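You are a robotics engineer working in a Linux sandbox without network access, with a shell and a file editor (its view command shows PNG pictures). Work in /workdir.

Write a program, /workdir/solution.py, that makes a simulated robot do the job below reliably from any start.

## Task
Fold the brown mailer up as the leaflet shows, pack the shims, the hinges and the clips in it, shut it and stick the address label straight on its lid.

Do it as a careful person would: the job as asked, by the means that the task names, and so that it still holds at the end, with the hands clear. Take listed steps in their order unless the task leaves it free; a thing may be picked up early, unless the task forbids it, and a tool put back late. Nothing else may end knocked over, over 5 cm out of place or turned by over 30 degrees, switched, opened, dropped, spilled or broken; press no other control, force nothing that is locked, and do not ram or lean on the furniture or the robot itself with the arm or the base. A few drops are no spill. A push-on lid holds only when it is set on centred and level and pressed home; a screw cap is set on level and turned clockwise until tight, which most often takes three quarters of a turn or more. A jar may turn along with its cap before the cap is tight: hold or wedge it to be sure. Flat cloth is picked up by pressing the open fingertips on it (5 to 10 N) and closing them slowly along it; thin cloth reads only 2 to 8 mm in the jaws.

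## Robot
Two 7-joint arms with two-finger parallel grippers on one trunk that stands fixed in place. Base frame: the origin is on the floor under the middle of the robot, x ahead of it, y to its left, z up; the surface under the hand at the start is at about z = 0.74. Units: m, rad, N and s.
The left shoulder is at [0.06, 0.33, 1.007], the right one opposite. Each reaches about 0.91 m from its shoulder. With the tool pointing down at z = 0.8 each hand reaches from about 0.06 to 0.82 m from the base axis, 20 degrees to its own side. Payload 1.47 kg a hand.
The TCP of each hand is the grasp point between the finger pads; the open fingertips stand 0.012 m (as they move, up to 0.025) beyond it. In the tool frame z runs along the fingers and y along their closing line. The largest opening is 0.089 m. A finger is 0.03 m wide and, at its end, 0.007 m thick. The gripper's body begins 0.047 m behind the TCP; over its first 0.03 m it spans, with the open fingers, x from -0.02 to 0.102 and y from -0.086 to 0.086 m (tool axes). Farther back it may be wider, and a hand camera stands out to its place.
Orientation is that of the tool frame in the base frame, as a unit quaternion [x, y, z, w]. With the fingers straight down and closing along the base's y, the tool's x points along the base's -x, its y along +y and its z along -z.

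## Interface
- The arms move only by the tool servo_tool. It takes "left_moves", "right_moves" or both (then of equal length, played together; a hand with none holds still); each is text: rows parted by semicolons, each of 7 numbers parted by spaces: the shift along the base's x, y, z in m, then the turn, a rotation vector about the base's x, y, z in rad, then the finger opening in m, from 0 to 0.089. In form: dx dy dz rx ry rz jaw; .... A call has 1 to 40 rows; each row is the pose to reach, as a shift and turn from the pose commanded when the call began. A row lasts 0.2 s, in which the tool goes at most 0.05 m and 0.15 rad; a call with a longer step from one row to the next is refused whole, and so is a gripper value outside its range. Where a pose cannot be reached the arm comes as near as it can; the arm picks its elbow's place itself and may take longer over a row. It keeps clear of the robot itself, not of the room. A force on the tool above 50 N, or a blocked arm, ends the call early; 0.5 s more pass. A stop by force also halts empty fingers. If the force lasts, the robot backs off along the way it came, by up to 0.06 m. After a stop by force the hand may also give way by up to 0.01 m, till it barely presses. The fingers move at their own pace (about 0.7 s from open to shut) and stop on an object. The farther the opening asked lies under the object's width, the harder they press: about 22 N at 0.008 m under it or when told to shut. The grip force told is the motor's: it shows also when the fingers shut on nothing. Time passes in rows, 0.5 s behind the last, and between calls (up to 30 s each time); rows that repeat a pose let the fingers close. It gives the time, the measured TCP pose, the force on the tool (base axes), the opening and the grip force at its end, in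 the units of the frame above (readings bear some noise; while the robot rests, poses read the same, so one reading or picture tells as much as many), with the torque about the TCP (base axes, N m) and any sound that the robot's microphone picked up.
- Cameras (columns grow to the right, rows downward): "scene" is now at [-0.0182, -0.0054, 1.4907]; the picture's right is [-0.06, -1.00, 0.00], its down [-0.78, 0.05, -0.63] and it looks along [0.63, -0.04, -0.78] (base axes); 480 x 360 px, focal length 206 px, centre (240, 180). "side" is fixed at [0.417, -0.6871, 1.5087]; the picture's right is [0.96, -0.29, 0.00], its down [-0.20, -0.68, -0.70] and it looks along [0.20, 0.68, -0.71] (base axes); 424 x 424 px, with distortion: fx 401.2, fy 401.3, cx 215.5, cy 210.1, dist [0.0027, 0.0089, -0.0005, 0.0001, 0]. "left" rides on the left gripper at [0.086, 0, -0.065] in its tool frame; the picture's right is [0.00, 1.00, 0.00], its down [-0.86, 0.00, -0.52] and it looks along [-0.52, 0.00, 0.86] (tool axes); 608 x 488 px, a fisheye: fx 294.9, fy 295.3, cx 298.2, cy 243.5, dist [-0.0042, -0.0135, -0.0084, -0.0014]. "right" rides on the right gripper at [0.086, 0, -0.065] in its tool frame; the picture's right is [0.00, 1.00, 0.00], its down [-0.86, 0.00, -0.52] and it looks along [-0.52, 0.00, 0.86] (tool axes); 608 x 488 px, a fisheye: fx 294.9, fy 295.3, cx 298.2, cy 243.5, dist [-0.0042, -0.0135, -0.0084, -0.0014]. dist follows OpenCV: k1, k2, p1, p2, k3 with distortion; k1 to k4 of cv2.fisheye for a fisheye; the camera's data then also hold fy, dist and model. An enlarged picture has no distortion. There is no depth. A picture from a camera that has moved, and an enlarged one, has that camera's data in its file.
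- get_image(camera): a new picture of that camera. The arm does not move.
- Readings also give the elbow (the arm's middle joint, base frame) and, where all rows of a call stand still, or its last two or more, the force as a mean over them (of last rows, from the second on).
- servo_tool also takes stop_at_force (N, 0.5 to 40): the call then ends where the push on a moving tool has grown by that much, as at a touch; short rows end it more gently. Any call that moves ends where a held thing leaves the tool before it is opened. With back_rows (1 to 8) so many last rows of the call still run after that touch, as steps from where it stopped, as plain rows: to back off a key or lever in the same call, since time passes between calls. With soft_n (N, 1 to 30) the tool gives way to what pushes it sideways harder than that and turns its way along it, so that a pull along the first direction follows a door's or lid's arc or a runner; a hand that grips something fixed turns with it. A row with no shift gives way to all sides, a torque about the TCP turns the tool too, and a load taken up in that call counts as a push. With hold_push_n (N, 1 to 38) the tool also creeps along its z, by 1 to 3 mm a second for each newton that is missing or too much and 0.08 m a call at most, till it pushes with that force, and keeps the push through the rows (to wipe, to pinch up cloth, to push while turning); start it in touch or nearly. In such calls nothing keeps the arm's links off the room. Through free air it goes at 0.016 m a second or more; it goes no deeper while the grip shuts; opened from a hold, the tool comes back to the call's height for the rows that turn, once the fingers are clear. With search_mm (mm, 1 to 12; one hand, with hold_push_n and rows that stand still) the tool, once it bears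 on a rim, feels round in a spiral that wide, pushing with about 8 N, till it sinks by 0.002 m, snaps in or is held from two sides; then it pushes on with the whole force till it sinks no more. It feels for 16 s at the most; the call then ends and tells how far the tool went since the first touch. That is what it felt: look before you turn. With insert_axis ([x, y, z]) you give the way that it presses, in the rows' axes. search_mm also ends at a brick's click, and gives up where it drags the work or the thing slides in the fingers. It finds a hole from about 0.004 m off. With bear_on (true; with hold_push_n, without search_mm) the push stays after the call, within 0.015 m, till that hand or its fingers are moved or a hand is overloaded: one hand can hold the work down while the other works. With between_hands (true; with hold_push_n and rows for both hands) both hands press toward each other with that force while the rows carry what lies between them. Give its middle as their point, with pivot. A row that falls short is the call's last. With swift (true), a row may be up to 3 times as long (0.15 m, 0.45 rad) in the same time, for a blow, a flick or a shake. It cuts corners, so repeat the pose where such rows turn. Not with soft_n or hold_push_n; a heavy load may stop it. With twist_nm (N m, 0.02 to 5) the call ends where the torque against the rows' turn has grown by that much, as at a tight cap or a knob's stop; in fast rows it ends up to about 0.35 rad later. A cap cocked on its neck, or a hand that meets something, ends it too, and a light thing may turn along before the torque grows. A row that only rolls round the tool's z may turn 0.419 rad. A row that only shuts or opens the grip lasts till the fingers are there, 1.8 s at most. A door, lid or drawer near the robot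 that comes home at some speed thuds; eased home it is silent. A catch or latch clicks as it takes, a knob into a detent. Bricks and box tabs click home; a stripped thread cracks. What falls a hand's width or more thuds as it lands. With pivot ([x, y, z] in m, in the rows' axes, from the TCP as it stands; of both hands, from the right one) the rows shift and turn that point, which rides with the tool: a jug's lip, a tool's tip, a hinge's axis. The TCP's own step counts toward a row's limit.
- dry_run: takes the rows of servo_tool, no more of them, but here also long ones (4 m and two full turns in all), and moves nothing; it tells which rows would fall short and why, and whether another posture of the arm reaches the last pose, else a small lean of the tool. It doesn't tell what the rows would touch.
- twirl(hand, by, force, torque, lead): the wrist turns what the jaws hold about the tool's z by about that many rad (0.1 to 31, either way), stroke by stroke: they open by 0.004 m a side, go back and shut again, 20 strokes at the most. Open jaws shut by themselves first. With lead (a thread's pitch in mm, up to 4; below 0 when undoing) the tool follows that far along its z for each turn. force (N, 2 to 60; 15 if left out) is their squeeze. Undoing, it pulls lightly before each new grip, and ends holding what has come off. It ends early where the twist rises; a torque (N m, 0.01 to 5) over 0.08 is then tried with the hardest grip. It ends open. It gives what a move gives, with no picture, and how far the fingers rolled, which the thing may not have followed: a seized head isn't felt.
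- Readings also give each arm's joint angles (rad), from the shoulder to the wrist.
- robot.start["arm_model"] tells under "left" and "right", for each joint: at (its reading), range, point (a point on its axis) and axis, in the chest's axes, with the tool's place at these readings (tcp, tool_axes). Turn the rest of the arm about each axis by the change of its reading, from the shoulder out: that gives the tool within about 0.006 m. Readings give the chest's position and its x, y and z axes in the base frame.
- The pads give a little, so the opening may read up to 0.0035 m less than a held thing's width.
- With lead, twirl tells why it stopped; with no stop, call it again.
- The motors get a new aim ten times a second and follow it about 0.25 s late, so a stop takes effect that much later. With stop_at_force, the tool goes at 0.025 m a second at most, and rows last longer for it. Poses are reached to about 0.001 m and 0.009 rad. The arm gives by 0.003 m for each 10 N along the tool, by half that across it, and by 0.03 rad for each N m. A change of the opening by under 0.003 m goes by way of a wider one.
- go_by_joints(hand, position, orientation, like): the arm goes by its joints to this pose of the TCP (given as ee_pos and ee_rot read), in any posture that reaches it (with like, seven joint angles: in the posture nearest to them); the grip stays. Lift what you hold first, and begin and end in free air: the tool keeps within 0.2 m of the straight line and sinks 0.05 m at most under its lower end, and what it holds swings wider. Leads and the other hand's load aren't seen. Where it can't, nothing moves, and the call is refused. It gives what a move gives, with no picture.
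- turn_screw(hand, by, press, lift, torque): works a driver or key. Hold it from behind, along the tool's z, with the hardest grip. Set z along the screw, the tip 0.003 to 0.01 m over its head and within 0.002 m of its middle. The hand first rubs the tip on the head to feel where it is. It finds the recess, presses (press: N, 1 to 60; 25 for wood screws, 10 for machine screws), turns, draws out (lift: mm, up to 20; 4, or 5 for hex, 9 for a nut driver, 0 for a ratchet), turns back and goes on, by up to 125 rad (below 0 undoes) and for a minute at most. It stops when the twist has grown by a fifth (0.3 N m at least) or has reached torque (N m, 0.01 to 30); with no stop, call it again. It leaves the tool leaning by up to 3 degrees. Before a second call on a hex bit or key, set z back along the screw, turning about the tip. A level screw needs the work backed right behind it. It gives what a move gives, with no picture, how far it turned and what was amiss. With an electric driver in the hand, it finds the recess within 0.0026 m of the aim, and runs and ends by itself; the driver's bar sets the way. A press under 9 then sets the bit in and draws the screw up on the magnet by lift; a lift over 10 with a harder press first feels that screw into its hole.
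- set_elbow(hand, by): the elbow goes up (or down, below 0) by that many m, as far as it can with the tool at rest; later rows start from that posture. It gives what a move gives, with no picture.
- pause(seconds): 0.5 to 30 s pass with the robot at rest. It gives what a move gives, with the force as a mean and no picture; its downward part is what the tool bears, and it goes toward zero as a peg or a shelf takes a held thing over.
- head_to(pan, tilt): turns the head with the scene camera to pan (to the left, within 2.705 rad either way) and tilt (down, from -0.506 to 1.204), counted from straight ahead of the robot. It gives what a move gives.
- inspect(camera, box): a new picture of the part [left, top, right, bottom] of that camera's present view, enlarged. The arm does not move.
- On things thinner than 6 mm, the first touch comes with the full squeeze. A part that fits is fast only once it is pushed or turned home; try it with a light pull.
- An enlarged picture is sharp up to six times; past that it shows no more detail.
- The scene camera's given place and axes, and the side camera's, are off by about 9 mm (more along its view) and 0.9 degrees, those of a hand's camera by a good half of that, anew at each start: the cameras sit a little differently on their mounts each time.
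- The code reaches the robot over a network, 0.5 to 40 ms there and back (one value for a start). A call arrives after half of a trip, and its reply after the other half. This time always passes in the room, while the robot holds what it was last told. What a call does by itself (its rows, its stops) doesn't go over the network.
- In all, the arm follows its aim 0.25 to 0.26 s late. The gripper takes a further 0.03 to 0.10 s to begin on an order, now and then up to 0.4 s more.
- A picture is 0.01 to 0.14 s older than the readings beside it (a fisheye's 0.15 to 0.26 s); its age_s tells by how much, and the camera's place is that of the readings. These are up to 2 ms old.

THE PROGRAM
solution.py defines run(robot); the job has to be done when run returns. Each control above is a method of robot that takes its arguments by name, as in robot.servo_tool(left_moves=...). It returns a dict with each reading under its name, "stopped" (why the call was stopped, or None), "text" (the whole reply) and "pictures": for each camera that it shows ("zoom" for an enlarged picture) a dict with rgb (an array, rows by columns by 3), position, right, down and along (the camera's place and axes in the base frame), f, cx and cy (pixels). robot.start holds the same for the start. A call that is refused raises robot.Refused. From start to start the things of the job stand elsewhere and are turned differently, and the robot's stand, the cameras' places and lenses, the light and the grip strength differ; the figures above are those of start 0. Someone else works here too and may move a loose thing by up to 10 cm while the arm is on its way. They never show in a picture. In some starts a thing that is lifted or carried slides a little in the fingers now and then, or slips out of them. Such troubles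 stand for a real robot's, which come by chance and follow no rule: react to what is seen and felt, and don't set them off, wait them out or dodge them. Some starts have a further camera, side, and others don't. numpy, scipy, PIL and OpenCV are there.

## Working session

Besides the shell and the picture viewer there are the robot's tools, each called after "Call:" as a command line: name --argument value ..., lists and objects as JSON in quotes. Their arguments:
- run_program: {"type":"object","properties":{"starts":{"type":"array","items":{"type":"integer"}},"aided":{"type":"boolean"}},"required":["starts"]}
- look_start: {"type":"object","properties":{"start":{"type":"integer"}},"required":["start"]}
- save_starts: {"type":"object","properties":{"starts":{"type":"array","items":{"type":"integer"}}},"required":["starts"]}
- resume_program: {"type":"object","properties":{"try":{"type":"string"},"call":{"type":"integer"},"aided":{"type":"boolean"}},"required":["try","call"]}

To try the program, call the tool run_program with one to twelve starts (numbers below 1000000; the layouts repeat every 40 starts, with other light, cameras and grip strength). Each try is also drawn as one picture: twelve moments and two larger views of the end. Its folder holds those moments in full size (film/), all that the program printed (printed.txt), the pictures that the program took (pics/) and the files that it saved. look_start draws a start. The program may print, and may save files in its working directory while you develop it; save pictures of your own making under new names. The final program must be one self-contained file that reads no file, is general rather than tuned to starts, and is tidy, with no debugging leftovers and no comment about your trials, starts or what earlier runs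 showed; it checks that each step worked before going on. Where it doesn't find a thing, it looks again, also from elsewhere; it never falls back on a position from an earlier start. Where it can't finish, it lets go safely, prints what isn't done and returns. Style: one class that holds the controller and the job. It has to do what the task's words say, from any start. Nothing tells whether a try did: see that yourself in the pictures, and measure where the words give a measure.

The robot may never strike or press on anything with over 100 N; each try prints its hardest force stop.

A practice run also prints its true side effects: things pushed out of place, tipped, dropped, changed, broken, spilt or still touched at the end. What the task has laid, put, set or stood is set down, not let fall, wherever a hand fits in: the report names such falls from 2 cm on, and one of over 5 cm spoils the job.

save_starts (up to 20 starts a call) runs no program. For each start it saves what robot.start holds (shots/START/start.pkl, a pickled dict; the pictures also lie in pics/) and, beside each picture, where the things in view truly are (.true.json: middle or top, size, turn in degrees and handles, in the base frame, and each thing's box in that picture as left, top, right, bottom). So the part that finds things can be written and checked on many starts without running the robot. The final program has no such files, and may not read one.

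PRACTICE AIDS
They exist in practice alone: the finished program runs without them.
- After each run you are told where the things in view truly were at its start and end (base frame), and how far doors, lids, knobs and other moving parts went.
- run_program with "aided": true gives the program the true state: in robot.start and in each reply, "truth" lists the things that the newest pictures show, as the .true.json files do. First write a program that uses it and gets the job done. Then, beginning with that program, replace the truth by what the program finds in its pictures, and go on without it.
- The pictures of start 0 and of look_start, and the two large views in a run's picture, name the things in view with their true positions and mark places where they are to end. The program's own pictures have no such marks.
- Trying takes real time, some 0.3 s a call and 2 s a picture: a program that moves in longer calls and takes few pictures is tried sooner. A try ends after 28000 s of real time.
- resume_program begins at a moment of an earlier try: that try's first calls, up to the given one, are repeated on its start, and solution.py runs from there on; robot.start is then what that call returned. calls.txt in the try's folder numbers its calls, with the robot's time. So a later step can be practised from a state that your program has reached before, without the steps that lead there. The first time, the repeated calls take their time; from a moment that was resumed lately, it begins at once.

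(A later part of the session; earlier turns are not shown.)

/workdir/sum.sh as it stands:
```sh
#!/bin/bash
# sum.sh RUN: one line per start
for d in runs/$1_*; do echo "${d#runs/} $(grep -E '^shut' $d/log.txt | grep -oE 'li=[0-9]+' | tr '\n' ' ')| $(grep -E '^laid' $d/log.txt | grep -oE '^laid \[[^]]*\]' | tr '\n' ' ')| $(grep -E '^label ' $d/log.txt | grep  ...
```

Call:
run_program --starts '[57,68,65,47,49,62,56,71,77,80]' --aided true

```text
start 57: the program ran to its end; ended at 680 s after 434 calls; force stops 0; side effects: none; picture: runs/100_start57/film.png
truly, at the start (base frame, m): brown mailer middle [0.572, 0.043, 0.741], turned -93.0 degrees; shims middle [0.584, 0.37, 0.748], turned -164.0 degrees; brown mailer inside top [0.576, 0.043, 0.743], turned -93.0 degrees; hinges middle [0.718, 0.308, 0.748], turned 107.0 degrees; clips middle [0.794, 0.443, 0.748], turned 155.0 degrees; address label middle [0.516, -0.32, 0.815], turned -89.0 degrees; brown mailer right front ear middle [0.476, -0.072, 0.741], turned to -0.0 degrees (shut 90.0, open 0.0); brown mailer right wall top middle [0.564, -0.13, 0.741], turned to 0.0 degrees (shut 90.0, open 0.0); brown mailer right outer wall middle [0.566, -0.091, 0.741], turned to -0.0 degrees (shut 90.0, open 0.0); brown mailer right inner wall middle [0.562, -0.169, 0.741], turned to 0.0 degrees (shut 90.0, open 0.0); brown mailer front wall middle [0.481, 0.048, 0.741], turned to 0.0 degrees (shut 90.0, open 0.0); label feeder middle [0.564, -0.319, 0.777], turned -89.0 degrees; brown mailer right back ear middle [0.656, -0.081, 0.741], turned to 0.0 degrees (shut 90.0, open 0.0); brown mailer left front ear middle [0.488, 0.167, 0.741], turned to -0.0 degrees (shut 90.0, open 0.0);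 brown mailer back wall middle [0.664, 0.039, 0.741], turned to -0.0 degrees (shut 90.0, open 0.0); brown mailer left inner wall middle [0.583, 0.256, 0.741], turned to 0.0 degrees (shut 90.0, open 0.0)
truly, at the end (base frame, m): brown mailer middle [0.569, 0.104, 0.741], turned -74.0 degrees; shims middle [0.574, 0.103, 0.751], turned 107.0 degrees; brown mailer inside top [0.573, 0.105, 0.743], turned -74.0 degrees; hinges middle [0.574, 0.104, 0.767], turned 106.0 degrees; clips middle [0.576, 0.104, 0.783], turned 106.0 degrees; address label middle [0.576, 0.086, 0.813], turned -73.0 degrees; label feeder middle [0.564, -0.319, 0.777], turned -89.0 degrees; brown mailer left wall top middle [0.543, 0.195, 0.814], turned to 88.8 degrees (shut 90.0, open 0.0); brown mailer left outer wall middle [0.542, 0.199, 0.778], turned to 89.6 degrees (shut 90.0, open 0.0); brown mailer left lid wing middle [0.549, 0.189, 0.785], turned to 89.2 degrees (shut 90.0, open 0.0); brown mailer left inner wall middle [0.544, 0.192, 0.778], turned to 90.6 degrees (shut 90.0, open 0.0); brown mailer left back ear middle [0.573, 0.204, 0.776], turned to 89.5 degrees (shut 90.0, open 0.0); brown mailer left front ear middle [0.513, 0.187, 0.776], turned to 89.5 degrees (shut 90.0, open 0.0); brown mailer lid middle [0.571, 0.104, 0.811], turned to 92.6 degrees (shut 90.0, open 0.0); brown mailer back wall middle [0.623, 0.119, 0.778], turned to 89.9 degrees (shut 90.0, open 0.0); brown mailer tuck flap middle [0.519, 0.089, 0.776], turned to 86.9 degrees (shut 90.0, open 0.0)
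truly, parts that move: brown mailer right front ear turns from 90 (shut) to 0 (open) degrees: -0 at the start, -32 to 168.5 on the way, 89.5 at the end; brown mailer right wall top turns from 90 (shut) to 0 (open) degrees: 0 at the start, -0.6 to 93.1 on the way, 87.6 at the end; brown mailer right outer wall turns from 90 (shut) to 0 (open) degrees: -0 at the start, -0 to 90.3 on the way, 89.6 at the end; brown mailer right inner wall turns from 90 (shut) to 0 (open) degrees: 0 at the start, -0.5 to 110.7 on the way, 91.8 at the end; brown mailer front wall turns from 90 (shut) to 0 (open) degrees: 0 at the start, -0.1 to 151.5 on the way, 89.2 at the end; brown mailer right back ear turns from 90 (shut) to 0 (open) degrees: 0 at the start, -15.7 to 168.2 on the way, 89.5 at the end; brown mailer left front ear turns from 90 (shut) to 0 (open) degrees: -0 at the start, -15 to 171.4 on the way, 89.5 at the end; brown mailer back wall turns from 90 (shut) to 0 (open) degrees: -0 at the start, -0 to 146 on the way, 89.9 at the end

start 68: the program ran to its end; ended at 613 s after 385 calls; force stops 0; side effects: none; picture: runs/100_start68/film.png
truly, at the start (base frame, m): brown mailer middle [0.542, 0.037, 0.741], turned -64.0 degrees; shims middle [0.672, 0.441, 0.748], turned 62.0 degrees; brown mailer inside top [0.545, 0.039, 0.743], turned -64.0 degrees; hinges middle [0.681, 0.318, 0.748], turned -178.0 degrees; clips middle [0.45, 0.326, 0.748], turned -125.0 degrees; address label middle [0.527, -0.366, 0.815], turned -89.0 degrees; brown mailer right front ear middle [0.514, -0.11, 0.741], turned to -0.0 degrees (shut 90.0, open 0.0); brown mailer left inner wall middle [0.447, 0.227, 0.741], turned to 0.0 degrees (shut 90.0, open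 0.0); brown mailer front wall middle [0.46, -0.004, 0.741], turned to 0.0 degrees (shut 90.0, open 0.0); brown mailer left wall top middle [0.464, 0.193, 0.741], turned to 0.0 degrees (shut 90.0, open 0.0); brown mailer right outer wall middle [0.601, -0.083, 0.741], turned to -0.0 degrees (shut 90.0, open 0.0); brown mailer right wall top middle [0.619, -0.119, 0.741], turned to 0.0 degrees (shut 90.0, open 0.0); brown mailer left back ear middle [0.569, 0.184, 0.741], turned to 0.0 degrees (shut 90.0, open 0.0); brown mailer left outer wall middle [0.482, 0.157, 0.741], turned to -0.0 degrees (shut 90.0, open 0.0); brown mailer right inner wall middle [0.636, -0.153, 0.741], turned to 0.0 degrees (shut 90.0, open 0.0); brown mailer left lid wing middle [0.653, 0.219, 0.741], turned to 0.0 degrees (shut 90.0, open 0.0)
truly, at the end (base frame, m): brown mailer middle [0.572, 0.028, 0.741], turned -94.0 degrees; shims middle [0.575, 0.028, 0.751], turned 86.0 degrees; brown mailer inside top [0.576, 0.027, 0.743], turned -94.0 degrees; hinges middle [0.573, 0.028, 0.767], turned 87.0 degrees; clips middle [0.574, 0.026, 0.783], turned -93.0 degrees; address label middle [0.57, 0.008, 0.813], turned -93.0 degrees; label feeder middle [0.575, -0.365, 0.777], turned -89.0 degrees; brown mailer left wall top middle [0.578, 0.123, 0.814], turned to 87.6 degrees (shut 90.0, open 0.0); brown mailer left outer wall middle [0.578, 0.126, 0.778], turned to 89.6 degrees (shut 90.0, open 0.0); brown mailer left lid wing middle [0.58, 0.115, 0.785], turned to 89.3 degrees (shut 90.0, open 0.0); brown mailer left inner wall middle [0.578, 0.119, 0.778], turned to 91.9 degrees (shut 90.0, open 0.0); brown mailer left front ear middle [0.547, 0.125, 0.776], turned to 89.5 degrees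 (shut 90.0, open 0.0); brown mailer left back ear middle [0.608, 0.121, 0.776], turned to 89.5 degrees (shut 90.0, open 0.0); brown mailer lid middle [0.572, 0.028, 0.811], turned to 91.7 degrees (shut 90.0, open 0.0); brown mailer back wall middle [0.627, 0.024, 0.778], turned to 90.7 degrees (shut 90.0, open 0.0); brown mailer tuck flap middle [0.519, 0.031, 0.776], turned to 87.9 degrees (shut 90.0, open 0.0)
truly, parts that move: brown mailer right front ear turns from 90 (shut) to 0 (open) degrees: -0 at the start, -35.3 to 172 on the way, 89.5 at the end; brown mailer left inner wall turns from 90 (shut) to 0 (open) degrees: 0 at the start, -0.1 to 109.1 on the way, 91.9 at the end; brown mailer front wall turns from 90 (shut) to 0 (open) degrees: 0 at the start, 0 to 151.9 on the way, 89.2 at the end; brown mailer left wall top turns from 90 (shut) to 0 (open) degrees: 0 at the start, -0.4 to 97.5 on the way, 87.6 at the end; brown mailer right outer wall turns from 90 (shut) to 0 (open) degrees: -0 at the start, -0 to 90.4 on the way, 89.6 at the end; brown mailer right wall top turns from 90 (shut) to 0 (open) degrees: 0 at the start, -0.4 to 97 on the way, 86.1 at the end; brown mailer left back ear turns from 90 (shut) to 0 (open) degrees: 0 at the start, -17 to 161.8 on the way, 89.5 at the end; brown mailer left outer wall turns from 90 (shut) to 0 (open) degrees: -0 at the start, -0 to 90.2 on the way, 89.6 at the end

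start 65: the program ran to its end; ended at 566 s after 381 calls; force stops 0; side effects: parcel label is still touched; picture: runs/100_start65/film.png
truly, at the start (base frame, m): brown mailer middle [0.469, -0.057, 0.741], turned -103.0 degrees; shims middle [0.429, 0.242, 0.748], turned -148.0 degrees; brown mailer inside top [0.473, -0.058, 0.743], turned -103.0 degrees; hinges middle [0.653, 0.129, 0.748], turned 76.0 degrees; clips middle [0.605, 0.303, 0.748], turned 81.0 degrees; address label middle [0.581, -0.38, 0.815], turned -107.0 degrees; brown mailer right front ear middle [0.354, -0.154, 0.741], turned to -0.0 degrees (shut 90.0, open 0.0); brown mailer left inner wall middle [0.516, 0.15, 0.741], turned to 0.0 degrees (shut 90.0, open 0.0); brown mailer front wall middle [0.38, -0.037, 0.741], turned to 0.0 degrees (shut 90.0, open 0.0); brown mailer left front ear middle [0.408, 0.08, 0.741], turned to -0.0 degrees (shut 90.0, open 0.0); brown mailer left wall top middle [0.508, 0.113, 0.741], turned to 0.0 degrees (shut 90.0, open 0.0); brown mailer right outer wall middle [0.439, -0.188, 0.741], turned to -0.0 degrees (shut 90.0, open 0.0); brown mailer left outer wall middle [0.499, 0.074, 0.741], turned to -0.0 degrees (shut 90.0, open 0.0); brown mailer right wall top middle [0.43, -0.226, 0.741], turned to 0.0 degrees (shut 90.0, open 0.0); brown mailer right inner wall middle [0.422, -0.264, 0.741], turned to 0.0 degrees (shut 90.0, open 0.0); brown mailer right back ear middle [0.53, -0.194, 0.741], turned to 0.0 degrees (shut 90.0, open 0.0)
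truly, at the end (base frame, m): brown mailer middle [0.573, -0.005, 0.741], turned -97.0 degrees; shims middle [0.579, -0.005, 0.751], turned 84.0 degrees; brown mailer inside top [0.577, -0.005, 0.743], turned -97.0 degrees; hinges middle [0.578, -0.006, 0.767], turned 83.0 degrees; clips middle [0.575, -0.008, 0.783], turned 83.0 degrees; address label middle [0.569, -0.029, 0.86], turned -95.0 degrees; brown mailer right wall top middle [0.562, -0.099, 0.814], turned to 89.7 degrees (shut 90.0, open 0.0); brown mailer lid middle [0.574, -0.005, 0.811], turned to 91.4 degrees (shut 90.0, open 0.0); brown mailer right lid wing middle [0.565, -0.092, 0.785], turned to 89.2 degrees (shut 90.0, open 0.0); brown mailer right front ear middle [0.531, -0.095, 0.776], turned to 89.5 degrees (shut 90.0, open 0.0); brown mailer right inner wall middle [0.563, -0.095, 0.778], turned to 89.7 degrees (shut 90.0, open 0.0); brown mailer right outer wall middle [0.562, -0.102, 0.778], turned to 89.6 degrees (shut 90.0, open 0.0); brown mailer front wall middle [0.518, 0.002, 0.777], turned to 89.2 degrees (shut 90.0, open 0.0); brown mailer tuck flap middle [0.521, 0.002, 0.776], turned to 88.2 degrees (shut 90.0, open 0.0); brown mailer right back ear middle [0.592, -0.102, 0.776], turned to 89.5 degrees (shut 90.0, open 0.0); brown mailer back wall middle [0.628, -0.011, 0.778], turned to 91.0 degrees (shut 90.0, open 0.0)
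truly, parts that move: brown mailer right front ear turns from 90 (shut) to 0 (open) degrees: -0 at the start, -36.2 to 171.5 on the way, 89.5 at the end; brown mailer left inner wall turns from 90 (shut) to 0 (open) degrees: 0 at the start, 0 to 109.4 on the way, 89.1 at the end; brown mailer front wall turns from 90 (shut) to 0 (open) degrees: 0 at the start, 0 to 152.1 on the way, 89.2 at the end; brown mailer left front ear turns from 90 (shut) to 0 (open) degrees: -0 at the start, -16.7 to 166.9 on the way, 89.5 at the end; brown mailer left wall top turns from 90 (shut) to 0 (open) degrees: 0 at the start, -0.4 to 98.2 on the way, 90.3 at the end; brown mailer right outer wall turns from 90 (shut) to 0 (open) degrees: -0 at the start, -0.1 to 90.3 on the way, 89.6 at the end; brown mailer left outer wall turns from 90 (shut) to 0 (open) degrees: -0 at the start, -0 to 90.3 on the way, 89.6 at the end; brown mailer right wall top turns from 90 (shut) to 0 (open) degrees: 0 at the start, -0.5 to 94.8 on the way, 89.7 at the end
FAIL ['label'] the arm does not get where it should

start 47: the program ran to its end; ended at 531 s after 360 calls; force stops 0; side effects: parcel label is still touched; picture: runs/100_start47/film.png
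truly, at the start (base frame, m): brown mailer middle [0.465, 0.026, 0.741], turned -74.0 degrees; shims middle [0.402, 0.338, 0.748], turned 99.0 degrees; brown mailer inside top [0.469, 0.027, 0.743], turned -74.0 degrees; hinges middle [0.651, 0.27, 0.748], turned -13.0 degrees; clips middle [0.507, 0.476, 0.748], turned 147.0 degrees; address label middle [0.441, -0.369, 0.815], turned -125.0 degrees; brown mailer right outer wall middle [0.504, -0.103, 0.741], turned to -0.0 degrees (shut 90.0, open 0.0); brown mailer right front ear middle [0.413, -0.114, 0.741], turned to -0.0 degrees (shut 90.0, open 0.0); brown mailer front wall middle [0.378, 0.0, 0.741], turned to 0.0 degrees (shut 90.0, open 0.0); brown mailer right wall top middle [0.515, -0.141, 0.741], turned to 0.0 degrees (shut 90.0, open 0.0); brown mailer left inner wall middle [0.405, 0.23, 0.741], turned to 0.0 degrees (shut 90.0, open 0.0); brown mailer right back ear middle [0.586, -0.063, 0.741], turned to 0.0 degrees (shut 90.0, open 0.0); brown mailer back wall middle [0.553, 0.052, 0.741], turned to -0.0 degrees (shut 90.0, open 0.0); brown mailer left wall top middle [0.416, 0.193, 0.741], turned to 0.0 degrees (shut 90.0, open 0.0); brown mailer right inner wall middle [0.526, -0.178, 0.741], turned to 0.0 degrees (shut 90.0, open 0.0); brown mailer left outer wall middle [0.427, 0.155, 0.741], turned to -0.0 degrees (shut 90.0, open 0.0)
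truly, at the end (base frame, m): brown mailer middle [0.572, 0.041, 0.741], turned -80.0 degrees; shims middle [0.575, 0.041, 0.751], turned 99.0 degrees; brown mailer inside top [0.576, 0.041, 0.743], turned -80.0 degrees; hinges middle [0.573, 0.041, 0.767], turned -81.0 degrees; clips middle [0.576, 0.041, 0.783], turned 99.0 degrees; address label middle [0.576, 0.017, 0.842], turned -79.0 degrees; brown mailer right wall top middle [0.588, -0.053, 0.814], turned to 89.7 degrees (shut 90.0, open 0.0); brown mailer right front ear middle [0.557, -0.058, 0.776], turned to 89.5 degrees (shut 90.0, open 0.0); brown mailer right lid wing middle [0.589, -0.045, 0.785], turned to 89.2 degrees (shut 90.0, open 0.0); brown mailer lid middle [0.573, 0.041, 0.811], turned to 91.8 degrees (shut 90.0, open 0.0); brown mailer right inner wall middle [0.587, -0.05, 0.778], turned to 89.7 degrees (shut 90.0, open 0.0); brown mailer right outer wall middle [0.588, -0.057, 0.778], turned to 89.6 degrees (shut 90.0, open 0.0); brown mailer front wall middle [0.517, 0.031, 0.777], turned to 89.2 degrees (shut 90.0, open 0.0); brown mailer tuck flap middle [0.52, 0.032, 0.776], turned to 87.8 degrees (shut 90.0, open 0.0); brown mailer right back ear middle [0.618, -0.048, 0.776], turned to 89.5 degrees (shut 90.0, open 0.0); brown mailer back wall middle [0.626, 0.05, 0.778], turned to 90.6 degrees (shut 90.0, open 0.0)
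truly, parts that move: brown mailer right outer wall turns from 90 (shut) to 0 (open) degrees: -0 at the start, -0 to 90.3 on the way, 89.6 at the end; brown mailer right front ear turns from 90 (shut) to 0 (open) degrees: -0 at the start, -19.3 to 171.1 on the way, 89.5 at the end; brown mailer front wall turns from 90 (shut) to 0 (open) degrees: 0 at the start, 0 to 146.8 on the way, 89.2 at the end; brown mailer right wall top turns from 90 (shut) to 0 (open) degrees: 0 at the start, -0.6 to 98.9 on the way, 89.7 at the end; brown mailer left inner wall turns from 90 (shut) to 0 (open) degrees: 0 at the start, 0 to 109.6 on the way, 88.4 at the end; brown mailer right back ear turns from 90 (shut) to 0 (open) degrees: 0 at the start, -22.1 to 161.8 on the way, 89.5 at the end; brown mailer back wall turns from 90 (shut) to 0 (open) degrees: -0 at the start, -0 to 147.8 on the way, 90.6 at the end; brown mailer left wall top turns from 90 (shut) to 0 (open) degrees: 0 at the start, -0.4 to 98.1 on the way, 91 at the end
FAIL ['label'] a move was cut short: stopped in row 3 (right hand): the arm was blocked (forearm on something outsi

start 49: the program ran to its end; ended at 562 s after 373 calls; force stops 0; side effects: parcel label is still touched; picture: runs/100_start49/film.png
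truly, at the start (base frame, m): brown mailer middle [0.52, -0.072, 0.741], turned -85.0 degrees; shims middle [0.451, 0.306, 0.748], turned -119.0 degrees; brown mailer inside top [0.524, -0.072, 0.743], turned -85.0 degrees; hinges middle [0.624, 0.168, 0.748], turned 75.0 degrees; clips middle [0.644, 0.313, 0.748], turned 78.0 degrees; address label middle [0.488, -0.428, 0.815], turned -65.0 degrees; brown mailer right wall top middle [0.536, -0.246, 0.741], turned to 0.0 degrees (shut 90.0, open 0.0); brown mailer right inner wall middle [0.539, -0.284, 0.741], turned to 0.0 degrees (shut 90.0, open 0.0); brown mailer right outer wall middle [0.532, -0.206, 0.741], turned to -0.0 degrees (shut 90.0, open 0.0); label feeder middle [0.532, -0.408, 0.777], turned -65.0 degrees; brown mailer right back ear middle [0.621, -0.184, 0.741], turned to 0.0 degrees (shut 90.0, open 0.0); brown mailer right front ear middle [0.441, -0.199, 0.741], turned to -0.0 degrees (shut 90.0, open 0.0); brown mailer right lid wing middle [0.711, -0.17, 0.741], turned to 0.0 degrees (shut 90.0, open 0.0); brown mailer left inner wall middle [0.502, 0.139, 0.741], turned to 0.0 degrees (shut 90.0, open 0.0); brown mailer back wall middle [0.612, -0.064, 0.741], turned to -0.0 degrees (shut 90.0, open 0.0); brown mailer left wall top middle [0.505, 0.101, 0.741], turned to 0.0 degrees (shut 90.0, open 0.0)
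truly, at the end (base frame, m): brown mailer middle [0.572, 0.004, 0.741], turned -96.0 degrees; shims middle [0.576, 0.004, 0.751], turned -95.0 degrees; brown mailer inside top [0.576, 0.004, 0.743], turned -96.0 degrees; hinges middle [0.576, 0.003, 0.767], turned 85.0 degrees; clips middle [0.575, 0.003, 0.783], turned 85.0 degrees; address label middle [0.564, -0.064, 0.902], turned -88.0 degrees; brown mailer right wall top middle [0.563, -0.091, 0.814], turned to 84.2 degrees (shut 90.0, open 0.0); brown mailer right lid wing middle [0.566, -0.083, 0.785], turned to 89.2 degrees (shut 90.0, open 0.0); brown mailer right front ear middle [0.532, -0.088, 0.776], turned to 89.5 degrees (shut 90.0, open 0.0); brown mailer right inner wall middle [0.563, -0.087, 0.779], turned to 95.2 degrees (shut 90.0, open 0.0); brown mailer right outer wall middle [0.562, -0.094, 0.778], turned to 89.6 degrees (shut 90.0, open 0.0); brown mailer lid middle [0.572, 0.004, 0.811], turned to 91.5 degrees (shut 90.0, open 0.0); brown mailer right back ear middle [0.593, -0.094, 0.776], turned to 89.5 degrees (shut 90.0, open 0.0); brown mailer front wall middle [0.516, 0.009, 0.777], turned to 89.3 degrees (shut 90.0, open 0.0); brown mailer tuck flap middle [0.519, 0.009, 0.776], turned to 88.2 degrees (shut 90.0, open 0.0); brown mailer back wall middle [0.627, -0.001, 0.778], turned to 91.0 degrees (shut 90.0, open 0.0)
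truly, parts that move: brown mailer right wall top turns from 90 (shut) to 0 (open) degrees: 0 at the start, -0.5 to 98 on the way, 84.2 at the end; brown mailer right inner wall turns from 90 (shut) to 0 (open) degrees: 0 at the start, -0.5 to 109.1 on the way, 95.2 at the end; brown mailer right outer wall turns from 90 (shut) to 0 (open) degrees: -0 at the start, -0 to 90.3 on the way, 89.6 at the end; brown mailer right back ear turns from 90 (shut) to 0 (open) degrees: 0 at the start, -23 to 165 on the way, 89.5 at the end; brown mailer right front ear turns from 90 (shut) to 0 (open) degrees: -0 at the start, -29.3 to 171 on the way, 89.5 at the end; brown mailer right lid wing turns from 90 (shut) to 0 (open) degrees: 0 at the start, 0 to 172 on the way, 89.2 at the end; brown mailer left inner wall turns from 90 (shut) to 0 (open) degrees: 0 at the start, -0.1 to 109.5 on the way, 90.6 at the end; brown mailer back wall turns from 90 (shut) to 0 (open) degrees: -0 at the start, -0 to 148.1 on the way, 91 at the end
FAIL ['label'] the arm does not get where it should

start 62: the program ran to its end; ended at 694 s after 437 calls; force stops 0; side effects: clips was let fall 4 cm into its place; picture: runs/100_start62/film.png
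truly, at the start (base frame, m): brown mailer middle [0.667, -0.091, 0.741], turned 94.0 degrees; shims middle [0.551, 0.437, 0.748], turned 92.0 degrees; brown mailer inside top [0.663, -0.091, 0.743], turned 94.0 degrees; hinges middle [0.56, 0.284, 0.748], turned 164.0 degrees; clips middle [0.492, 0.157, 0.748], turned 42.0 degrees; address label middle [0.481, -0.375, 0.815], turned -110.0 degrees; brown mailer tuck flap middle [0.4, -0.108, 0.741], turned to -0.0 degrees (shut 90.0, open 0.0); brown mailer lid middle [0.486, -0.103, 0.741], turned to -0.0 degrees (shut 90.0, open 0.0); brown mailer left lid wing middle [0.494, -0.216, 0.741], turned to 0.0 degrees (shut 90.0, open 0.0); brown mailer right inner wall middle [0.653, 0.122, 0.741], turned to 0.0 degrees (shut 90.0, open 0.0); brown mailer back wall middle [0.575, -0.097, 0.741], turned to -0.0 degrees (shut 90.0, open 0.0); brown mailer right back ear middle [0.569, 0.023, 0.741], turned to 0.0 degrees (shut 90.0, open 0.0); brown mailer right lid wing middle [0.479, 0.011, 0.741], turned to 0.0 degrees (shut 90.0, open 0.0); brown mailer right wall top middle [0.655, 0.083, 0.741], turned to 0.0 degrees (shut 90.0, open 0.0); brown mailer left back ear middle [0.585, -0.216, 0.741], turned to 0.0 degrees (shut 90.0, open 0.0); brown mailer right outer wall middle [0.658, 0.044, 0.741], turned to -0.0 degrees (shut 90.0, open 0.0)
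truly, at the end (base frame, m): brown mailer middle [0.572, 0.03, 0.741], turned -92.0 degrees; shims middle [0.576, 0.03, 0.751], turned 88.0 degrees; brown mailer inside top [0.576, 0.03, 0.743], turned -92.0 degrees; hinges middle [0.576, 0.027, 0.767], turned 88.0 degrees; clips middle [0.541, 0.064, 0.77], turned -92.0 degrees; address label middle [0.573, 0.008, 0.813], turned -91.0 degrees; label feeder middle [0.526, -0.391, 0.777], turned -110.0 degrees; brown mailer left wall top middle [0.575, 0.126, 0.814], turned to 89.0 degrees (shut 90.0, open 0.0); brown mailer left outer wall middle [0.575, 0.129, 0.778], turned to 89.6 degrees (shut 90.0, open 0.0); brown mailer left lid wing middle [0.577, 0.118, 0.785], turned to 89.2 degrees (shut 90.0, open 0.0); brown mailer left inner wall middle [0.575, 0.122, 0.778], turned to 90.4 degrees (shut 90.0, open 0.0); brown mailer left front ear middle [0.544, 0.127, 0.776], turned to 89.5 degrees (shut 90.0, open 0.0); brown mailer left back ear middle [0.605, 0.124, 0.776], turned to 89.5 degrees (shut 90.0, open 0.0); brown mailer lid middle [0.572, 0.03, 0.811], turned to 91.5 degrees (shut 90.0, open 0.0); brown mailer back wall middle [0.627, 0.029, 0.778], turned to 91.0 degrees (shut 90.0, open 0.0); brown mailer front wall middle [0.516, 0.032, 0.777], turned to 89.2 degrees (shut 90.0, open 0.0)
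truly, parts that move: brown mailer tuck flap turns from 90 (shut) to 0 (open) degrees: -0 at the start, -0 to 120.2 on the way, 88.2 at the end; brown mailer lid turns from 90 (shut) to 0 (open) degrees: -0 at the start, -74.4 to 91.6 on the way, 91.5 at the end; brown mailer left lid wing turns from 90 (shut) to 0 (open) degrees: 0 at the start, -1.5 to 172 on the way, 89.2 at the end; brown mailer right inner wall turns from 90 (shut) to 0 (open) degrees: 0 at the start, -0.5 to 110.7 on the way, 92.9 at the end; brown mailer back wall turns from 90 (shut) to 0 (open) degrees: -0 at the start, -0 to 145.8 on the way, 91 at the end; brown mailer right back ear turns from 90 (shut) to 0 (open) degrees: 0 at the start, -16.4 to 161.9 on the way, 89.5 at the end; brown mailer right lid wing turns from 90 (shut) to 0 (open) degrees: 0 at the start, 0 to 172 on the way, 89.2 at the end; brown mailer right wall top turns from 90 (shut) to 0 (open) degrees: 0 at the start, -0.4 to 92.2 on the way, 86.5 at the end

start 56: the program ran to its end; ended at 707 s after 463 calls; force stops 0; side effects: none; picture: runs/100_start56/film.png
truly, at the start (base frame, m): brown mailer middle [0.54, -0.094, 0.741], turned 85.0 degrees; shims middle [0.422, 0.166, 0.748], turned 140.0 degrees; brown mailer inside top [0.536, -0.093, 0.743], turned 85.0 degrees; hinges middle [0.727, 0.239, 0.748], turned -55.0 degrees; clips middle [0.635, 0.365, 0.748], turned 61.0 degrees; address label middle [0.445, -0.421, 0.815], turned -89.0 degrees; brown mailer left back ear middle [0.441, -0.206, 0.741], turned to 0.0 degrees (shut 90.0, open 0.0); brown mailer left outer wall middle [0.53, -0.228, 0.741], turned to -0.0 degrees (shut 90.0, open 0.0); brown mailer left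 wall top middle [0.526, -0.267, 0.741], turned to 0.0 degrees (shut 90.0, open 0.0); brown mailer left lid wing middle [0.351, -0.193, 0.741], turned to 0.0 degrees (shut 90.0, open 0.0); brown mailer left inner wall middle [0.523, -0.306, 0.741], turned to 0.0 degrees (shut 90.0, open 0.0); brown mailer back wall middle [0.449, -0.087, 0.741], turned to -0.0 degrees (shut 90.0, open 0.0); brown mailer lid middle [0.359, -0.079, 0.741], turned to -0.0 degrees (shut 90.0, open 0.0); label feeder middle [0.493, -0.42, 0.777], turned -89.0 degrees; brown mailer left front ear middle [0.62, -0.22, 0.741], turned to -0.0 degrees (shut 90.0, open 0.0); brown mailer front wall middle [0.631, -0.101, 0.741], turned to 0.0 degrees (shut 90.0, open 0.0)
truly, at the end (base frame, m): brown mailer middle [0.57, -0.009, 0.741], turned -97.0 degrees; shims middle [0.57, -0.012, 0.751], turned 83.0 degrees; brown mailer inside top [0.574, -0.009, 0.743], turned -97.0 degrees; hinges middle [0.572, -0.01, 0.767], turned -97.0 degrees; clips middle [0.573, -0.007, 0.783], turned 83.0 degrees; address label middle [0.568, -0.029, 0.813], turned -96.0 degrees; label feeder middle [0.493, -0.42, 0.777], turned -89.0 degrees; brown mailer left wall top middle [0.581, 0.086, 0.814], turned to 89.0 degrees (shut 90.0, open 0.0); brown mailer left outer wall middle [0.582, 0.089, 0.778], turned to 89.6 degrees (shut 90.0, open 0.0); brown mailer left lid wing middle [0.584, 0.078, 0.785], turned to 89.2 degrees (shut 90.0, open 0.0); brown mailer left inner wall middle [0.581, 0.082, 0.778], turned to 90.4 degrees (shut 90.0, open 0.0); brown mailer left front ear middle [0.55, 0.089, 0.776], turned to 89.5 degrees (shut 90.0, open 0.0); brown mailer left back ear middle [0.612, 0.082, 0.776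], turned to 89.5 degrees (shut 90.0, open 0.0); brown mailer lid middle [0.571, -0.009, 0.811], turned to 92.2 degrees (shut 90.0, open 0.0); brown mailer back wall middle [0.625, -0.015, 0.778], turned to 90.2 degrees (shut 90.0, open 0.0); brown mailer tuck flap middle [0.518, -0.002, 0.776], turned to 87.3 degrees (shut 90.0, open 0.0)
truly, parts that move: brown mailer left back ear turns from 90 (shut) to 0 (open) degrees: 0 at the start, -16.9 to 164.2 on the way, 89.5 at the end; brown mailer left outer wall turns from 90 (shut) to 0 (open) degrees: -0 at the start, -0 to 90.3 on the way, 89.6 at the end; brown mailer left wall top turns from 90 (shut) to 0 (open) degrees: 0 at the start, -0.4 to 97.7 on the way, 89 at the end; brown mailer left lid wing turns from 90 (shut) to 0 (open) degrees: 0 at the start, -4.1 to 172 on the way, 89.2 at the end; brown mailer left inner wall turns from 90 (shut) to 0 (open) degrees: 0 at the start, 0 to 108.7 on the way, 90.4 at the end; brown mailer back wall turns from 90 (shut) to 0 (open) degrees: -0 at the start, -0 to 146 on the way, 90.2 at the end; brown mailer lid turns from 90 (shut) to 0 (open) degrees: -0 at the start, -74.6 to 92.2 on the way, 92.2 at the end; brown mailer left front ear turns from 90 (shut) to 0 (open) degrees: -0 at the start, -13.6 to 171.2 on the way, 89.5 at the end

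start 71: the program ran to its end; ended at 655 s after 431 calls; force stops 0; side effects: none; picture: runs/100_start71/film.png
truly, at the start (base frame, m): brown mailer middle [0.504, 0.055, 0.741], turned -89.0 degrees; shims middle [0.717, 0.381, 0.748], turned 3.0 degrees; brown mailer inside top [0.508, 0.055, 0.743], turned -89.0 degrees; hinges middle [0.722, 0.263, 0.748], turned -23.0 degrees; clips middle [0.521, 0.445, 0.748], turned -92.0 degrees; address label middle [0.675, -0.266, 0.815], turned -98.0 degrees; brown mailer left inner wall middle [0.501, 0.268, 0.741], turned to 0.0 degrees (shut 90.0, open 0.0); brown mailer left wall top middle [0.502, 0.229, 0.741], turned to 0.0 degrees (shut 90.0, open 0.0); brown mailer left outer wall middle [0.502, 0.19, 0.741], turned to -0.0 degrees (shut 90.0, open 0.0); brown mailer left front ear middle [0.412, 0.174, 0.741], turned to -0.0 degrees (shut 90.0, open 0.0); brown mailer right front ear middle [0.415, -0.066, 0.741], turned to -0.0 degrees (shut 90.0, open 0.0); brown mailer right outer wall middle [0.506, -0.079, 0.741], turned to -0.0 degrees (shut 90.0, open 0.0); brown mailer right wall top middle [0.506, -0.119, 0.741], turned to 0.0 degrees (shut 90.0, open 0.0); brown mailer right inner wall middle [0.507, -0.158, 0.741], turned to 0.0 degrees (shut 90.0, open 0.0); brown mailer left back ear middle [0.593, 0.176, 0.741], turned to 0.0 degrees (shut 90.0, open 0.0); brown mailer right back ear middle [0.596, -0.063, 0.741], turned to 0.0 degrees (shut 90.0, open 0.0)
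truly, at the end (base frame, m): brown mailer middle [0.572, 0.092, 0.741], turned -74.0 degrees; shims middle [0.573, 0.094, 0.751], turned -75.0 degrees; brown mailer inside top [0.576, 0.093, 0.743], turned -74.0 degrees; hinges middle [0.579, 0.096, 0.767], turned -74.0 degrees; clips middle [0.574, 0.093, 0.783], turned -74.0 degrees; address label middle [0.58, 0.074, 0.813], turned -74.0 degrees; label feeder middle [0.722, -0.272, 0.777], turned -98.0 degrees; brown mailer left wall top middle [0.546, 0.184, 0.814], turned to 90.2 degrees (shut 90.0, open 0.0); brown mailer left outer wall middle [0.545, 0.187, 0.778], turned to 89.6 degrees (shut 90.0, open 0.0); brown mailer left lid wing middle [0.551, 0.177, 0.785], turned to 89.2 degrees (shut 90.0, open 0.0); brown mailer left inner wall middle [0.547, 0.18, 0.778], turned to 89.2 degrees (shut 90.0, open 0.0); brown mailer left back ear middle [0.575, 0.192, 0.776], turned to 89.5 degrees (shut 90.0, open 0.0); brown mailer left front ear middle [0.516, 0.175, 0.776], turned to 89.5 degrees (shut 90.0, open 0.0); brown mailer lid middle [0.573, 0.093, 0.811], turned to 92.1 degrees (shut 90.0, open 0.0); brown mailer back wall middle [0.625, 0.107, 0.778], turned to 90.4 degrees (shut 90.0, open 0.0); brown mailer tuck flap middle [0.521, 0.078, 0.776], turned to 87.5 degrees (shut 90.0, open 0.0)
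truly, parts that move: brown mailer left inner wall turns from 90 (shut) to 0 (open) degrees: 0 at the start, 0 to 109.8 on the way, 89.2 at the end; brown mailer left wall top turns from 90 (shut) to 0 (open) degrees: 0 at the start, -0.4 to 98.1 on the way, 90.2 at the end; brown mailer left outer wall turns from 90 (shut) to 0 (open) degrees: -0 at the start, -0 to 90.3 on the way, 89.6 at the end; brown mailer left front ear turns from 90 (shut) to 0 (open) degrees: -0 at the start, -10.5 to 169.7 on the way, 89.5 at the end; brown mailer right front ear turns from 90 (shut) to 0 (open) degrees: -0 at the start, -24.6 to 171.4 on the way, 89.5 at the end; brown mailer right outer wall turns from 90 (shut) to 0 (open) degrees: -0 at the start, -0 to 90.4 on the way, 89.6 at the end; brown mailer right wall top turns from 90 (shut) to 0 (open) degrees: 0 at the start, -0.4 to 97.9 on the way, 88.1 at the end; brown mailer right inner wall turns from 90 (shut) to 0 (open) degrees: 0 at the start, -0.5 to 110.5 on the way, 91.4 at the end

start 77: the program ran to its end; ended at 706 s after 466 calls; force stops 0; side effects: parcel label is still touched; picture: runs/100_start77/film.png
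truly, at the start (base frame, m): brown mailer middle [0.639, -0.15, 0.741], turned 111.0 degrees; shims middle [0.577, 0.176, 0.748], turned 180.0 degrees; brown mailer inside top [0.635, -0.151, 0.743], turned 111.0 degrees; hinges middle [0.831, 0.102, 0.748], turned 123.0 degrees; clips middle [0.7, 0.248, 0.748], turned -95.0 degrees; address label middle [0.505, -0.478, 0.815], turned -93.0 degrees; brown mailer tuck flap middle [0.388, -0.244, 0.741], turned to -0.0 degrees (shut 90.0, open 0.0); brown mailer lid middle [0.469, -0.214, 0.741], turned to -0.0 degrees (shut 90.0, open 0.0); brown mailer right lid wing middle [0.43, -0.107, 0.741], turned to 0.0 degrees (shut 90.0, open 0.0); brown mailer left lid wing middle [0.51, -0.32, 0.741], turned to 0.0 degrees (shut 90.0, open 0.0); brown mailer back wall middle [0.553, -0.182, 0.741], turned to -0.0 degrees (shut 90.0, open 0.0); brown mailer right back ear middle [0.513, -0.069, 0.741], turned to 0.0 degrees (shut 90.0, open 0.0); brown mailer left back ear middle [0.597, -0.293, 0.741], turned to 0.0 degrees (shut 90.0, open 0.0); brown mailer right outer wall middle [0.592, -0.024, 0.741], turned to -0.0 degrees (shut 90.0, open 0.0); brown mailer right inner wall middle [0.564, 0.049, 0.741], turned to 0.0 degrees (shut 90.0, open 0.0); label feeder middle [0.553, -0.481, 0.777], turned -93.0 degrees
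truly, at the end (base frame, m): brown mailer middle [0.572, -0.011, 0.741], turned -98.0 degrees; shims middle [0.576, -0.017, 0.751], turned 83.0 degrees; brown mailer inside top [0.576, -0.012, 0.743], turned -98.0 degrees; hinges middle [0.578, -0.013, 0.767], turned 82.0 degrees; clips middle [0.577, -0.014, 0.783], turned -98.0 degrees; address label middle [0.57, -0.034, 0.86], turned -96.0 degrees; brown mailer right wall top middle [0.559, -0.106, 0.814], turned to 88.3 degrees (shut 90.0, open 0.0); brown mailer lid middle [0.572, -0.011, 0.811], turned to 91.4 degrees (shut 90.0, open 0.0); brown mailer right lid wing middle [0.562, -0.098, 0.785], turned to 89.2 degrees (shut 90.0, open 0.0); brown mailer right front ear middle [0.529, -0.101, 0.776], turned to 89.5 degrees (shut 90.0, open 0.0); brown mailer right inner wall middle [0.56, -0.102, 0.778], turned to 91.1 degrees (shut 90.0, open 0.0); brown mailer right outer wall middle [0.559, -0.109, 0.778], turned to 89.6 degrees (shut 90.0, open 0.0); brown mailer front wall middle [0.516, -0.004, 0.777], turned to 89.2 degrees (shut 90.0, open 0.0); brown mailer tuck flap middle [0.519, -0.004, 0.776], turned to 88.3 degrees (shut 90.0, open 0.0); brown mailer right back ear middle [0.589, -0.109, 0.776], turned to 89.5 degrees (shut 90.0, open 0.0); brown mailer back wall middle [0.626, -0.018, 0.778], turned to 91.1 degrees (shut 90.0, open 0.0)
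truly, parts that move: brown mailer tuck flap turns from 90 (shut) to 0 (open) degrees: -0 at the start, -0 to 120.2 on the way, 88.3 at the end; brown mailer lid turns from 90 (shut) to 0 (open) degrees: -0 at the start, -77.3 to 91.4 on the way, 91.4 at the end; brown mailer right lid wing turns from 90 (shut) to 0 (open) degrees: 0 at the start, 0 to 172 on the way, 89.2 at the end; brown mailer left lid wing turns from 90 (shut) to 0 (open) degrees: 0 at the start, -1.5 to 172 on the way, 89.2 at the end; brown mailer back wall turns from 90 (shut) to 0 (open) degrees: -0 at the start, -0 to 147.5 on the way, 91.1 at the end; brown mailer right back ear turns from 90 (shut) to 0 (open) degrees: 0 at the start, -21.4 to 163.8 on the way, 89.5 at the end; brown mailer left back ear turns from 90 (shut) to 0 (open) degrees: 0 at the start, -21.4 to 163 on the way, 89.5 at the end; brown mailer right outer wall turns from 90 (shut) to 0 (open) degrees: -0 at the start, -0 to 90.3 on the way, 89.6 at the end
FAIL ['label'] the arm does not get where it should

start 80: the program ran to its end; ended at 46 s after 40 calls; force stops 0; side effects: none; picture: runs/100_start80/film.png
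truly, at the start (base frame, m): brown mailer middle [0.518, -0.03, 0.741], turned -86.0 degrees; shims middle [0.638, 0.327, 0.748], turned 102.0 degrees; brown mailer inside top [0.522, -0.029, 0.743], turned -86.0 degrees; hinges middle [0.754, 0.154, 0.748], turned -61.0 degrees; clips middle [0.505, 0.257, 0.748], turned -161.0 degrees; address label middle [0.646, -0.402, 0.815], turned -117.0 degrees; brown mailer right front ear middle [0.437, -0.156, 0.741], turned to -0.0 degrees (shut 90.0, open 0.0); brown mailer front wall middle [0.427, -0.037, 0.741], turned to 0.0 degrees (shut 90.0, open 0.0); brown mailer right outer wall middle [0.528, -0.164, 0.741], turned to -0.0 degrees (shut 90.0, open 0.0); brown mailer right wall top middle [0.531, -0.203, 0.741], turned to 0.0 degrees (shut 90.0, open 0.0); brown mailer right inner wall middle [0.534, -0.242, 0.741], turned to 0.0 degrees (shut 90.0, open 0.0); brown mailer right back ear middle [0.617, -0.142, 0.741], turned to 0.0 degrees (shut 90.0, open 0.0); brown mailer back wall middle [0.609, -0.023, 0.741], turned to -0.0 degrees (shut 90.0, open 0.0); brown mailer left front ear middle [0.419, 0.083, 0.741], turned to -0.0 degrees (shut 90.0, open 0.0); brown mailer left inner wall middle [0.501, 0.182, 0.741], turned to 0.0 degrees (shut 90.0, open 0.0); brown mailer left wall top middle [0.504, 0.144, 0.741], turned to 0.0 degrees (shut 90.0, open 0.0)
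truly, at the end (base frame, m): brown mailer middle [0.518, -0.03, 0.741], turned -86.0 degrees; shims middle [0.638, 0.327, 0.748], turned 102.0 degrees; brown mailer inside top [0.522, -0.029, 0.743], turned -86.0 degrees; hinges middle [0.754, 0.154, 0.748], turned -61.0 degrees; clips middle [0.505, 0.257, 0.748], turned -161.0 degrees; address label middle [0.646, -0.402, 0.815], turned -117.0 degrees
truly, parts that move: brown mailer right front ear turns from 90 (shut) to 0 (open) degrees: -0 at the start, -0 to -0 on the way, -0 at the end; brown mailer front wall turns from 90 (shut) to 0 (open) degrees: 0 at the start, 0 to 0 on the way, 0 at the end; brown mailer right outer wall turns from 90 (shut) to 0 (open) degrees: -0 at the start, -0 to -0 on the way, -0 at the end; brown mailer right wall top turns from 90 (shut) to 0 (open) degrees: 0 at the start, 0 to 0 on the way, 0 at the end; brown mailer right inner wall turns from 90 (shut) to 0 (open) degrees: 0 at the start, 0 to 0 on the way, 0 at the end; brown mailer right back ear turns from 90 (shut) to 0 (open) degrees: 0 at the start, 0 to 0 on the way, 0 at the end; brown mailer back wall turns from 90 (shut) to 0 (open) degrees: -0 at the start, -0 to -0 on the way, -0 at the end; brown mailer left front ear turns from 90 (shut) to 0 (open) degrees: -0 at the start, -0 to -0 on the way, -0 at the end
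FAIL ['fold', 'pack', 'shut', 'label'] I cannot see the hinges
```

```bash
cd /workdir; ./sum.sh 100
```

```text
100_start47 li=92 | |  | caught 0 rock 0 latch 0 picks 5 ['guarded:1388', 'work:1287', 'f:1412', 'stick_label:1125', 'lay_label:1099', 'go:1361', 'go:226', 'play:269'] RuntimeError('a move was cut short: stopped in row 3 (right hand): the arm was blocked (f
100_start49 li=92 | |  | caught 0 rock 0 latch 4 picks 6 ['guarded:1388', 'work:1287', 'f:1412', 'stick_label:1125', 'lay_label:1094', 'go:1361', 'go:226', 'play:273'] RuntimeError('the arm does not get where it should')
100_start56 li=91 | laid [-2.8 -0.9  0.6] | label [20, 0, 73] y1 t2 | caught 0 rock 0 latch 1 picks 5 
100_start57 li=92 | laid [-1.9  0.9  0.4] | label [18, -2, 73] y1 t2 | caught 0 rock 0 latch 0 picks 7 
100_start62 li=91 | laid [-0.7 -1.3  0.3] | label [21, 0, 73] y1 t2 | caught 0 rock 0 latch 0 picks 6 
100_start65 li=91 | |  | caught 0 rock 0 latch 0 picks 6 ['guarded:1388', 'work:1287', 'f:1412', 'stick_label:1125', 'lay_label:1099', 'go:1361', 'go:226', 'play:273'] RuntimeError('the arm does not get where it should')
100_start68 li=91 | laid [-2.3  1.1  0.4] | label [19, -2, 73] y1 t2 | caught 0 rock 0 latch 2 picks 5 
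100_start71 li=91 | laid [-1.1 -0.7 -0.1] | label [21, 0, 73] y0 t2 | caught 0 rock 0 latch 0 picks 7 
100_start77 li=91 | |  | caught 0 rock 0 latch 2 picks 7 ['guarded:1388', 'work:1287', 'f:1412', 'stick_label:1125', 'lay_label:1099', 'go:1361', 'go:226', 'play:273'] RuntimeError('the arm does not get where it should')
100_start80 | |  | caught 0 rock 0 latch 0 picks 0 ['guarded:1388', 'work:1280', 'arrange:409', 'find:594'] RuntimeError('I cannot see the hinges')
```

```bash
cd /workdir && for s in 47 49 65 77 56 57 62 68 71; do echo == $s; grep -E "^(sides|pinch side|lifted|up t[5-9]|over t[5-9]|laid|left lid|FAIL.* r )|   ! " runs/100_start$s/log.txt | sed -n '/^sides/,$p' | uniq -w 60 | cut -c1-175 | sed -E 's/ b\(.*//; s/right hand out of reach, approached as far as the arm can: r//' | head -12; done; cat runs/100_start80/log.txt | tail -12
```

```text
== 47
sides [1, 1, 1, 1, 1, 0, 0, 0, 0, 0] t513 
pinch side 60 w0.6 t521 r 29.4 -28.5 80.6 30 -65 38 F[2,0,5] J[-1.5,0.3,0.5]
lifted t524 r 28.2 -28.5 90.6 23 -46 33 F[0,0,0] J[-2.0,0.6,1.1]
up t526 r 31.7 -30.0 169.8 30 -65 37 F[1,0,-1] J[-1.3,0.5,0.7]
over t530 r 51.2 -28.8 139.8 30 -65 37 F[0,1,0] J[-1.8,0.1,1.4]
   ! ['the right forearm leant on something, up to 20 N'] stopped in row 3 (right hand): the arm was blocked (forearm on somethi 
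FAIL t531 r 51.2 -28.7 121.0 30 -65 37 F[-1,1,-1] J[-1.8,0.1,1.4]
== 49
sides [0, 0, 0, 0, 0, 0, 0, 0, 0, 0] t539 
pinch side 0 w0.8 t547 r 32.1 -20.1 77.8 90 0 75 F[0,-1,0] J[1.1,0.1,-1.1]
lifted t551 r 31.0 -20.5 92.3 74 8 76 F[0,-1,0] J[0.9,-0.1,-1.4]
up t552 r 30.4 -19.2 168.5 90 -0 75 F[0,1,0] J[1.1,0.3,-0.9]
   ! ['']  ow 11 (row 11: joint 1, 6 at its end (1 is at the shoulder); short by 0.025 m and 0.035 rad)
FAIL t562 r 101.4 -18.8 173.7 86 -5 73 F[1,0,0] J[0.8,-1.7,0.9]
== 65
sides [0, 0, 0, 0, 0, 0, 0, 0, 0, 0] t542 
pinch side 30 w0.3 t550 r 29.7 -22.2 79.6 60 -38 65 F[0,-2,3] J[2.5,1.3,-1.3]
lifted t553 r 26.8 -21.4 90.8 47 -26 60 F[1,-1,0] J[2.6,0.8,-1.6]
up t555 r 31.6 -22.8 170.8 60 -37 65 F[0,0,0] J[2.4,0.8,-1.3]
over t561 r 52.6 -22.6 140.2 60 -37 65 F[0,0,1] J[3.1,0.7,0.0]
   ! ['']  ow 1 (row 1: the arm would meet the robot's body; short by 0.01 m and 0.0 rad)
FAIL t566 r 52.4 -22.9 136.9 60 -37 65 F[0,0,0] J[3.1,0.7,0.1]
== 77
sides [0, 0, 0, 0, 0, 0, 0, 0, 0, 0] t684 
pinch side 30 w0.2 t691 r 31.1 -23.8 80.2 60 -38 65 F[-1,-2,3] J[1.8,1.7,-1.2]
lifted t695 r 30.5 -23.7 92.3 47 -26 60 F[0,-1,1] J[1.8,1.3,-1.4]
up t696 r 28.3 -23.6 169.8 60 -37 65 F[0,0,0] J[1.6,1.4,-1.0]
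over t701 r 50.7 -22.5 140.8 60 -38 65 F[0,0,0] J[3.1,0.6,0.1]
   ! ['']  ow 1 (row 1: the arm would meet the robot's body; short by 0.012 m and 0.0 rad)
FAIL t706 r 51.0 -22.6 138.4 60 -37 65 F[1,0,0] J[3.1,0.6,0.1]
== 56
sides [1, 0, 0, 0, 0, 0, 0, 0, 0, 0] t632 
pinch side 30 w0.5 t638 r 30.4 -21.7 80.1 60 -37 65 F[1,-1,0] J[0.6,0.3,-0.8]
lifted t641 r 27.0 -20.2 93.0 47 -25 60 F[-1,0,0] J[0.5,0.0,-0.9]
up t643 r 31.1 -23.4 169.4 60 -37 65 F[0,1,0] J[0.6,0.5,-0.5]
over t647 r 50.5 -22.3 141.4 60 -38 65 F[-1,0,1] J[0.1,-1.6,-0.0]
laid [-2.8 -0.9  0.6] t652 r 48.6 -23.2 87.9 60 -33 56 F[0,0,0] J[0.2,-1.5,0.0]
left lid t668 r 43.6 -58.7 170.7 60 -38 65 F[0,0,0] J[-0.8,0.7,0.4]
== 57
sides [0, 0, 0, 0, 0, 0, 0, 0, 0, 0] t604 
pinch side 30 w0.4 t612 r 32.1 -23.5 80.0 60 -38 65 F[1,-2,5] J[1.9,0.2,-1.8]
lifted t615 r 29.5 -23.4 91.8 47 -26 60 F[0,0,0] J[2.3,0.3,-2.2]
up t618 r 30.7 -24.2 168.9 60 -37 65 F[0,0,0] J[2.1,-0.0,-1.8]
over t622 r 50.3 -23.1 140.4 60 -38 65 F[0,0,0] J[3.0,0.6,-2.1]
laid [-1.9  0.9  0.4] t626 r 50.0 -23.3 86.9 60 -32 56 F[0,0,0] J[3.1,0.5,-2.1]
left lid t642 r 50.3 -51.1 170.6 60 -37 65 F[0,0,0] J[1.8,1.3,-1.0]
== 62
sides [1, 1, 1, 0, 0, 0, 0, 0, 0, 0] t615 
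pinch side 40 w0.4 t622 r 29.8 -25.7 80.4 50 -48 58 F[0,0,4] J[0.4,-0.3,-0.7]
lifted t625 r 28.2 -25.2 91.4 38 -34 52 F[0,0,0] J[0.4,-0.7,-0.6]
up t627 r 32.1 -24.4 170.7 50 -48 57 F[0,0,-1] J[0.5,-0.2,-0.4]
over t631 r 51.4 -24.5 141.4 50 -48 57 F[0,0,0] J[0.1,-1.2,-0.1]
laid [-0.7 -1.3  0.3] t636 r 50.4 -25.1 85.8 50 -42 50 F[0,0,0] J[0.3,-1.2,-0.1]
left lid t654 r 52.8 -47.2 171.5 50 -49 58 F[0,0,-1] J[-1.6,-0.8,1.4]
== 68
sides [0, 0, 0, 0, 0, 0, 0, 0, 0, 0] t538 
pinch side 20 w0.4 t545 r 32.4 -21.2 79.2 70 -26 71 F[0,0,3] J[0.7,-0.5,-1.0]
lifted t549 r 30.1 -20.4 92.3 56 -16 67 F[-1,0,-1] J[0.5,-0.8,-1.0]
up t551 r 31.7 -21.4 170.6 70 -26 71 F[1,1,0] J[0.9,-0.5,-0.8]
over t555 r 51.3 -22.2 140.6 70 -26 71 F[0,0,1] J[0.3,-1.7,0.6]
laid [-2.3  1.1  0.4] t560 r 51.3 -22.1 85.8 70 -22 61 F[0,0,0] J[0.5,-1.5,0.6]
left lid t576 r 43.6 -55.6 170.0 70 -26 70 F[0,0,0] J[-1.3,-0.9,1.4]
== 71
sides [0, 0, 0, 0, 0, 0, 0, 0, 0, 0] t582 
pinch side 30 w0.2 t588 r 31.9 -24.1 80.2 60 -38 65 F[0,-1,3] J[2.6,1.0,-1.4]
lifted t591 r 28.4 -23.1 92.9 47 -26 60 F[0,0,0] J[2.7,0.6,-1.7]
up t593 r 31.3 -24.3 169.1 60 -37 65 F[0,0,0] J[2.5,0.8,-1.2]
over t597 r 51.4 -24.2 141.0 60 -38 65 F[0,-1,0] J[2.8,0.8,-1.5]
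laid [-1.1 -0.7 -0.1] t602 r 51.1 -23.9 87.4 60 -32 57 F[0,0,0] J[2.8,0.6,-1.5]
left lid t618 r 48.4 -55.9 167.9 60 -38 65 F[0,0,0] J[2.4,0.8,-1.2]
   see blank 1.00 [518, -30, -86] err -5.7 -22.4 1.2
   see label 0.97 [646, -402, -117] err 1.5 -0.3 -0.1
   see blank 1.00 [518, -30, -86] err -0.2 0.1 0.5
   see shims 1.00 [638, 327, 102] err -0.5 1.3 0.1
   see hinges 0.36 [754, 154, -61] err 10.8 34.4 89.7
   see hinges 0.36 [754, 154, -61] err 10.8 34.4 89.7
   see hinges 0.36 [754, 154, -61] err 10.8 34.5 89.8
['guarded:1388', 'work:1280', 'arrange:409', 'find:594'] RuntimeError('I cannot see the hinges')
FAIL t45 l 540.3 200.8 298.0 -0 0 0 F[0,0,0] J[-0.4,1.6,-0.4] b(30,518 y4 t0)
FAIL t45 r 540.0 199.8 297.8 0 0 0 F[0,0,0] J[-0.2,1.5,-0.8] b(30,518 y4 t0)
```

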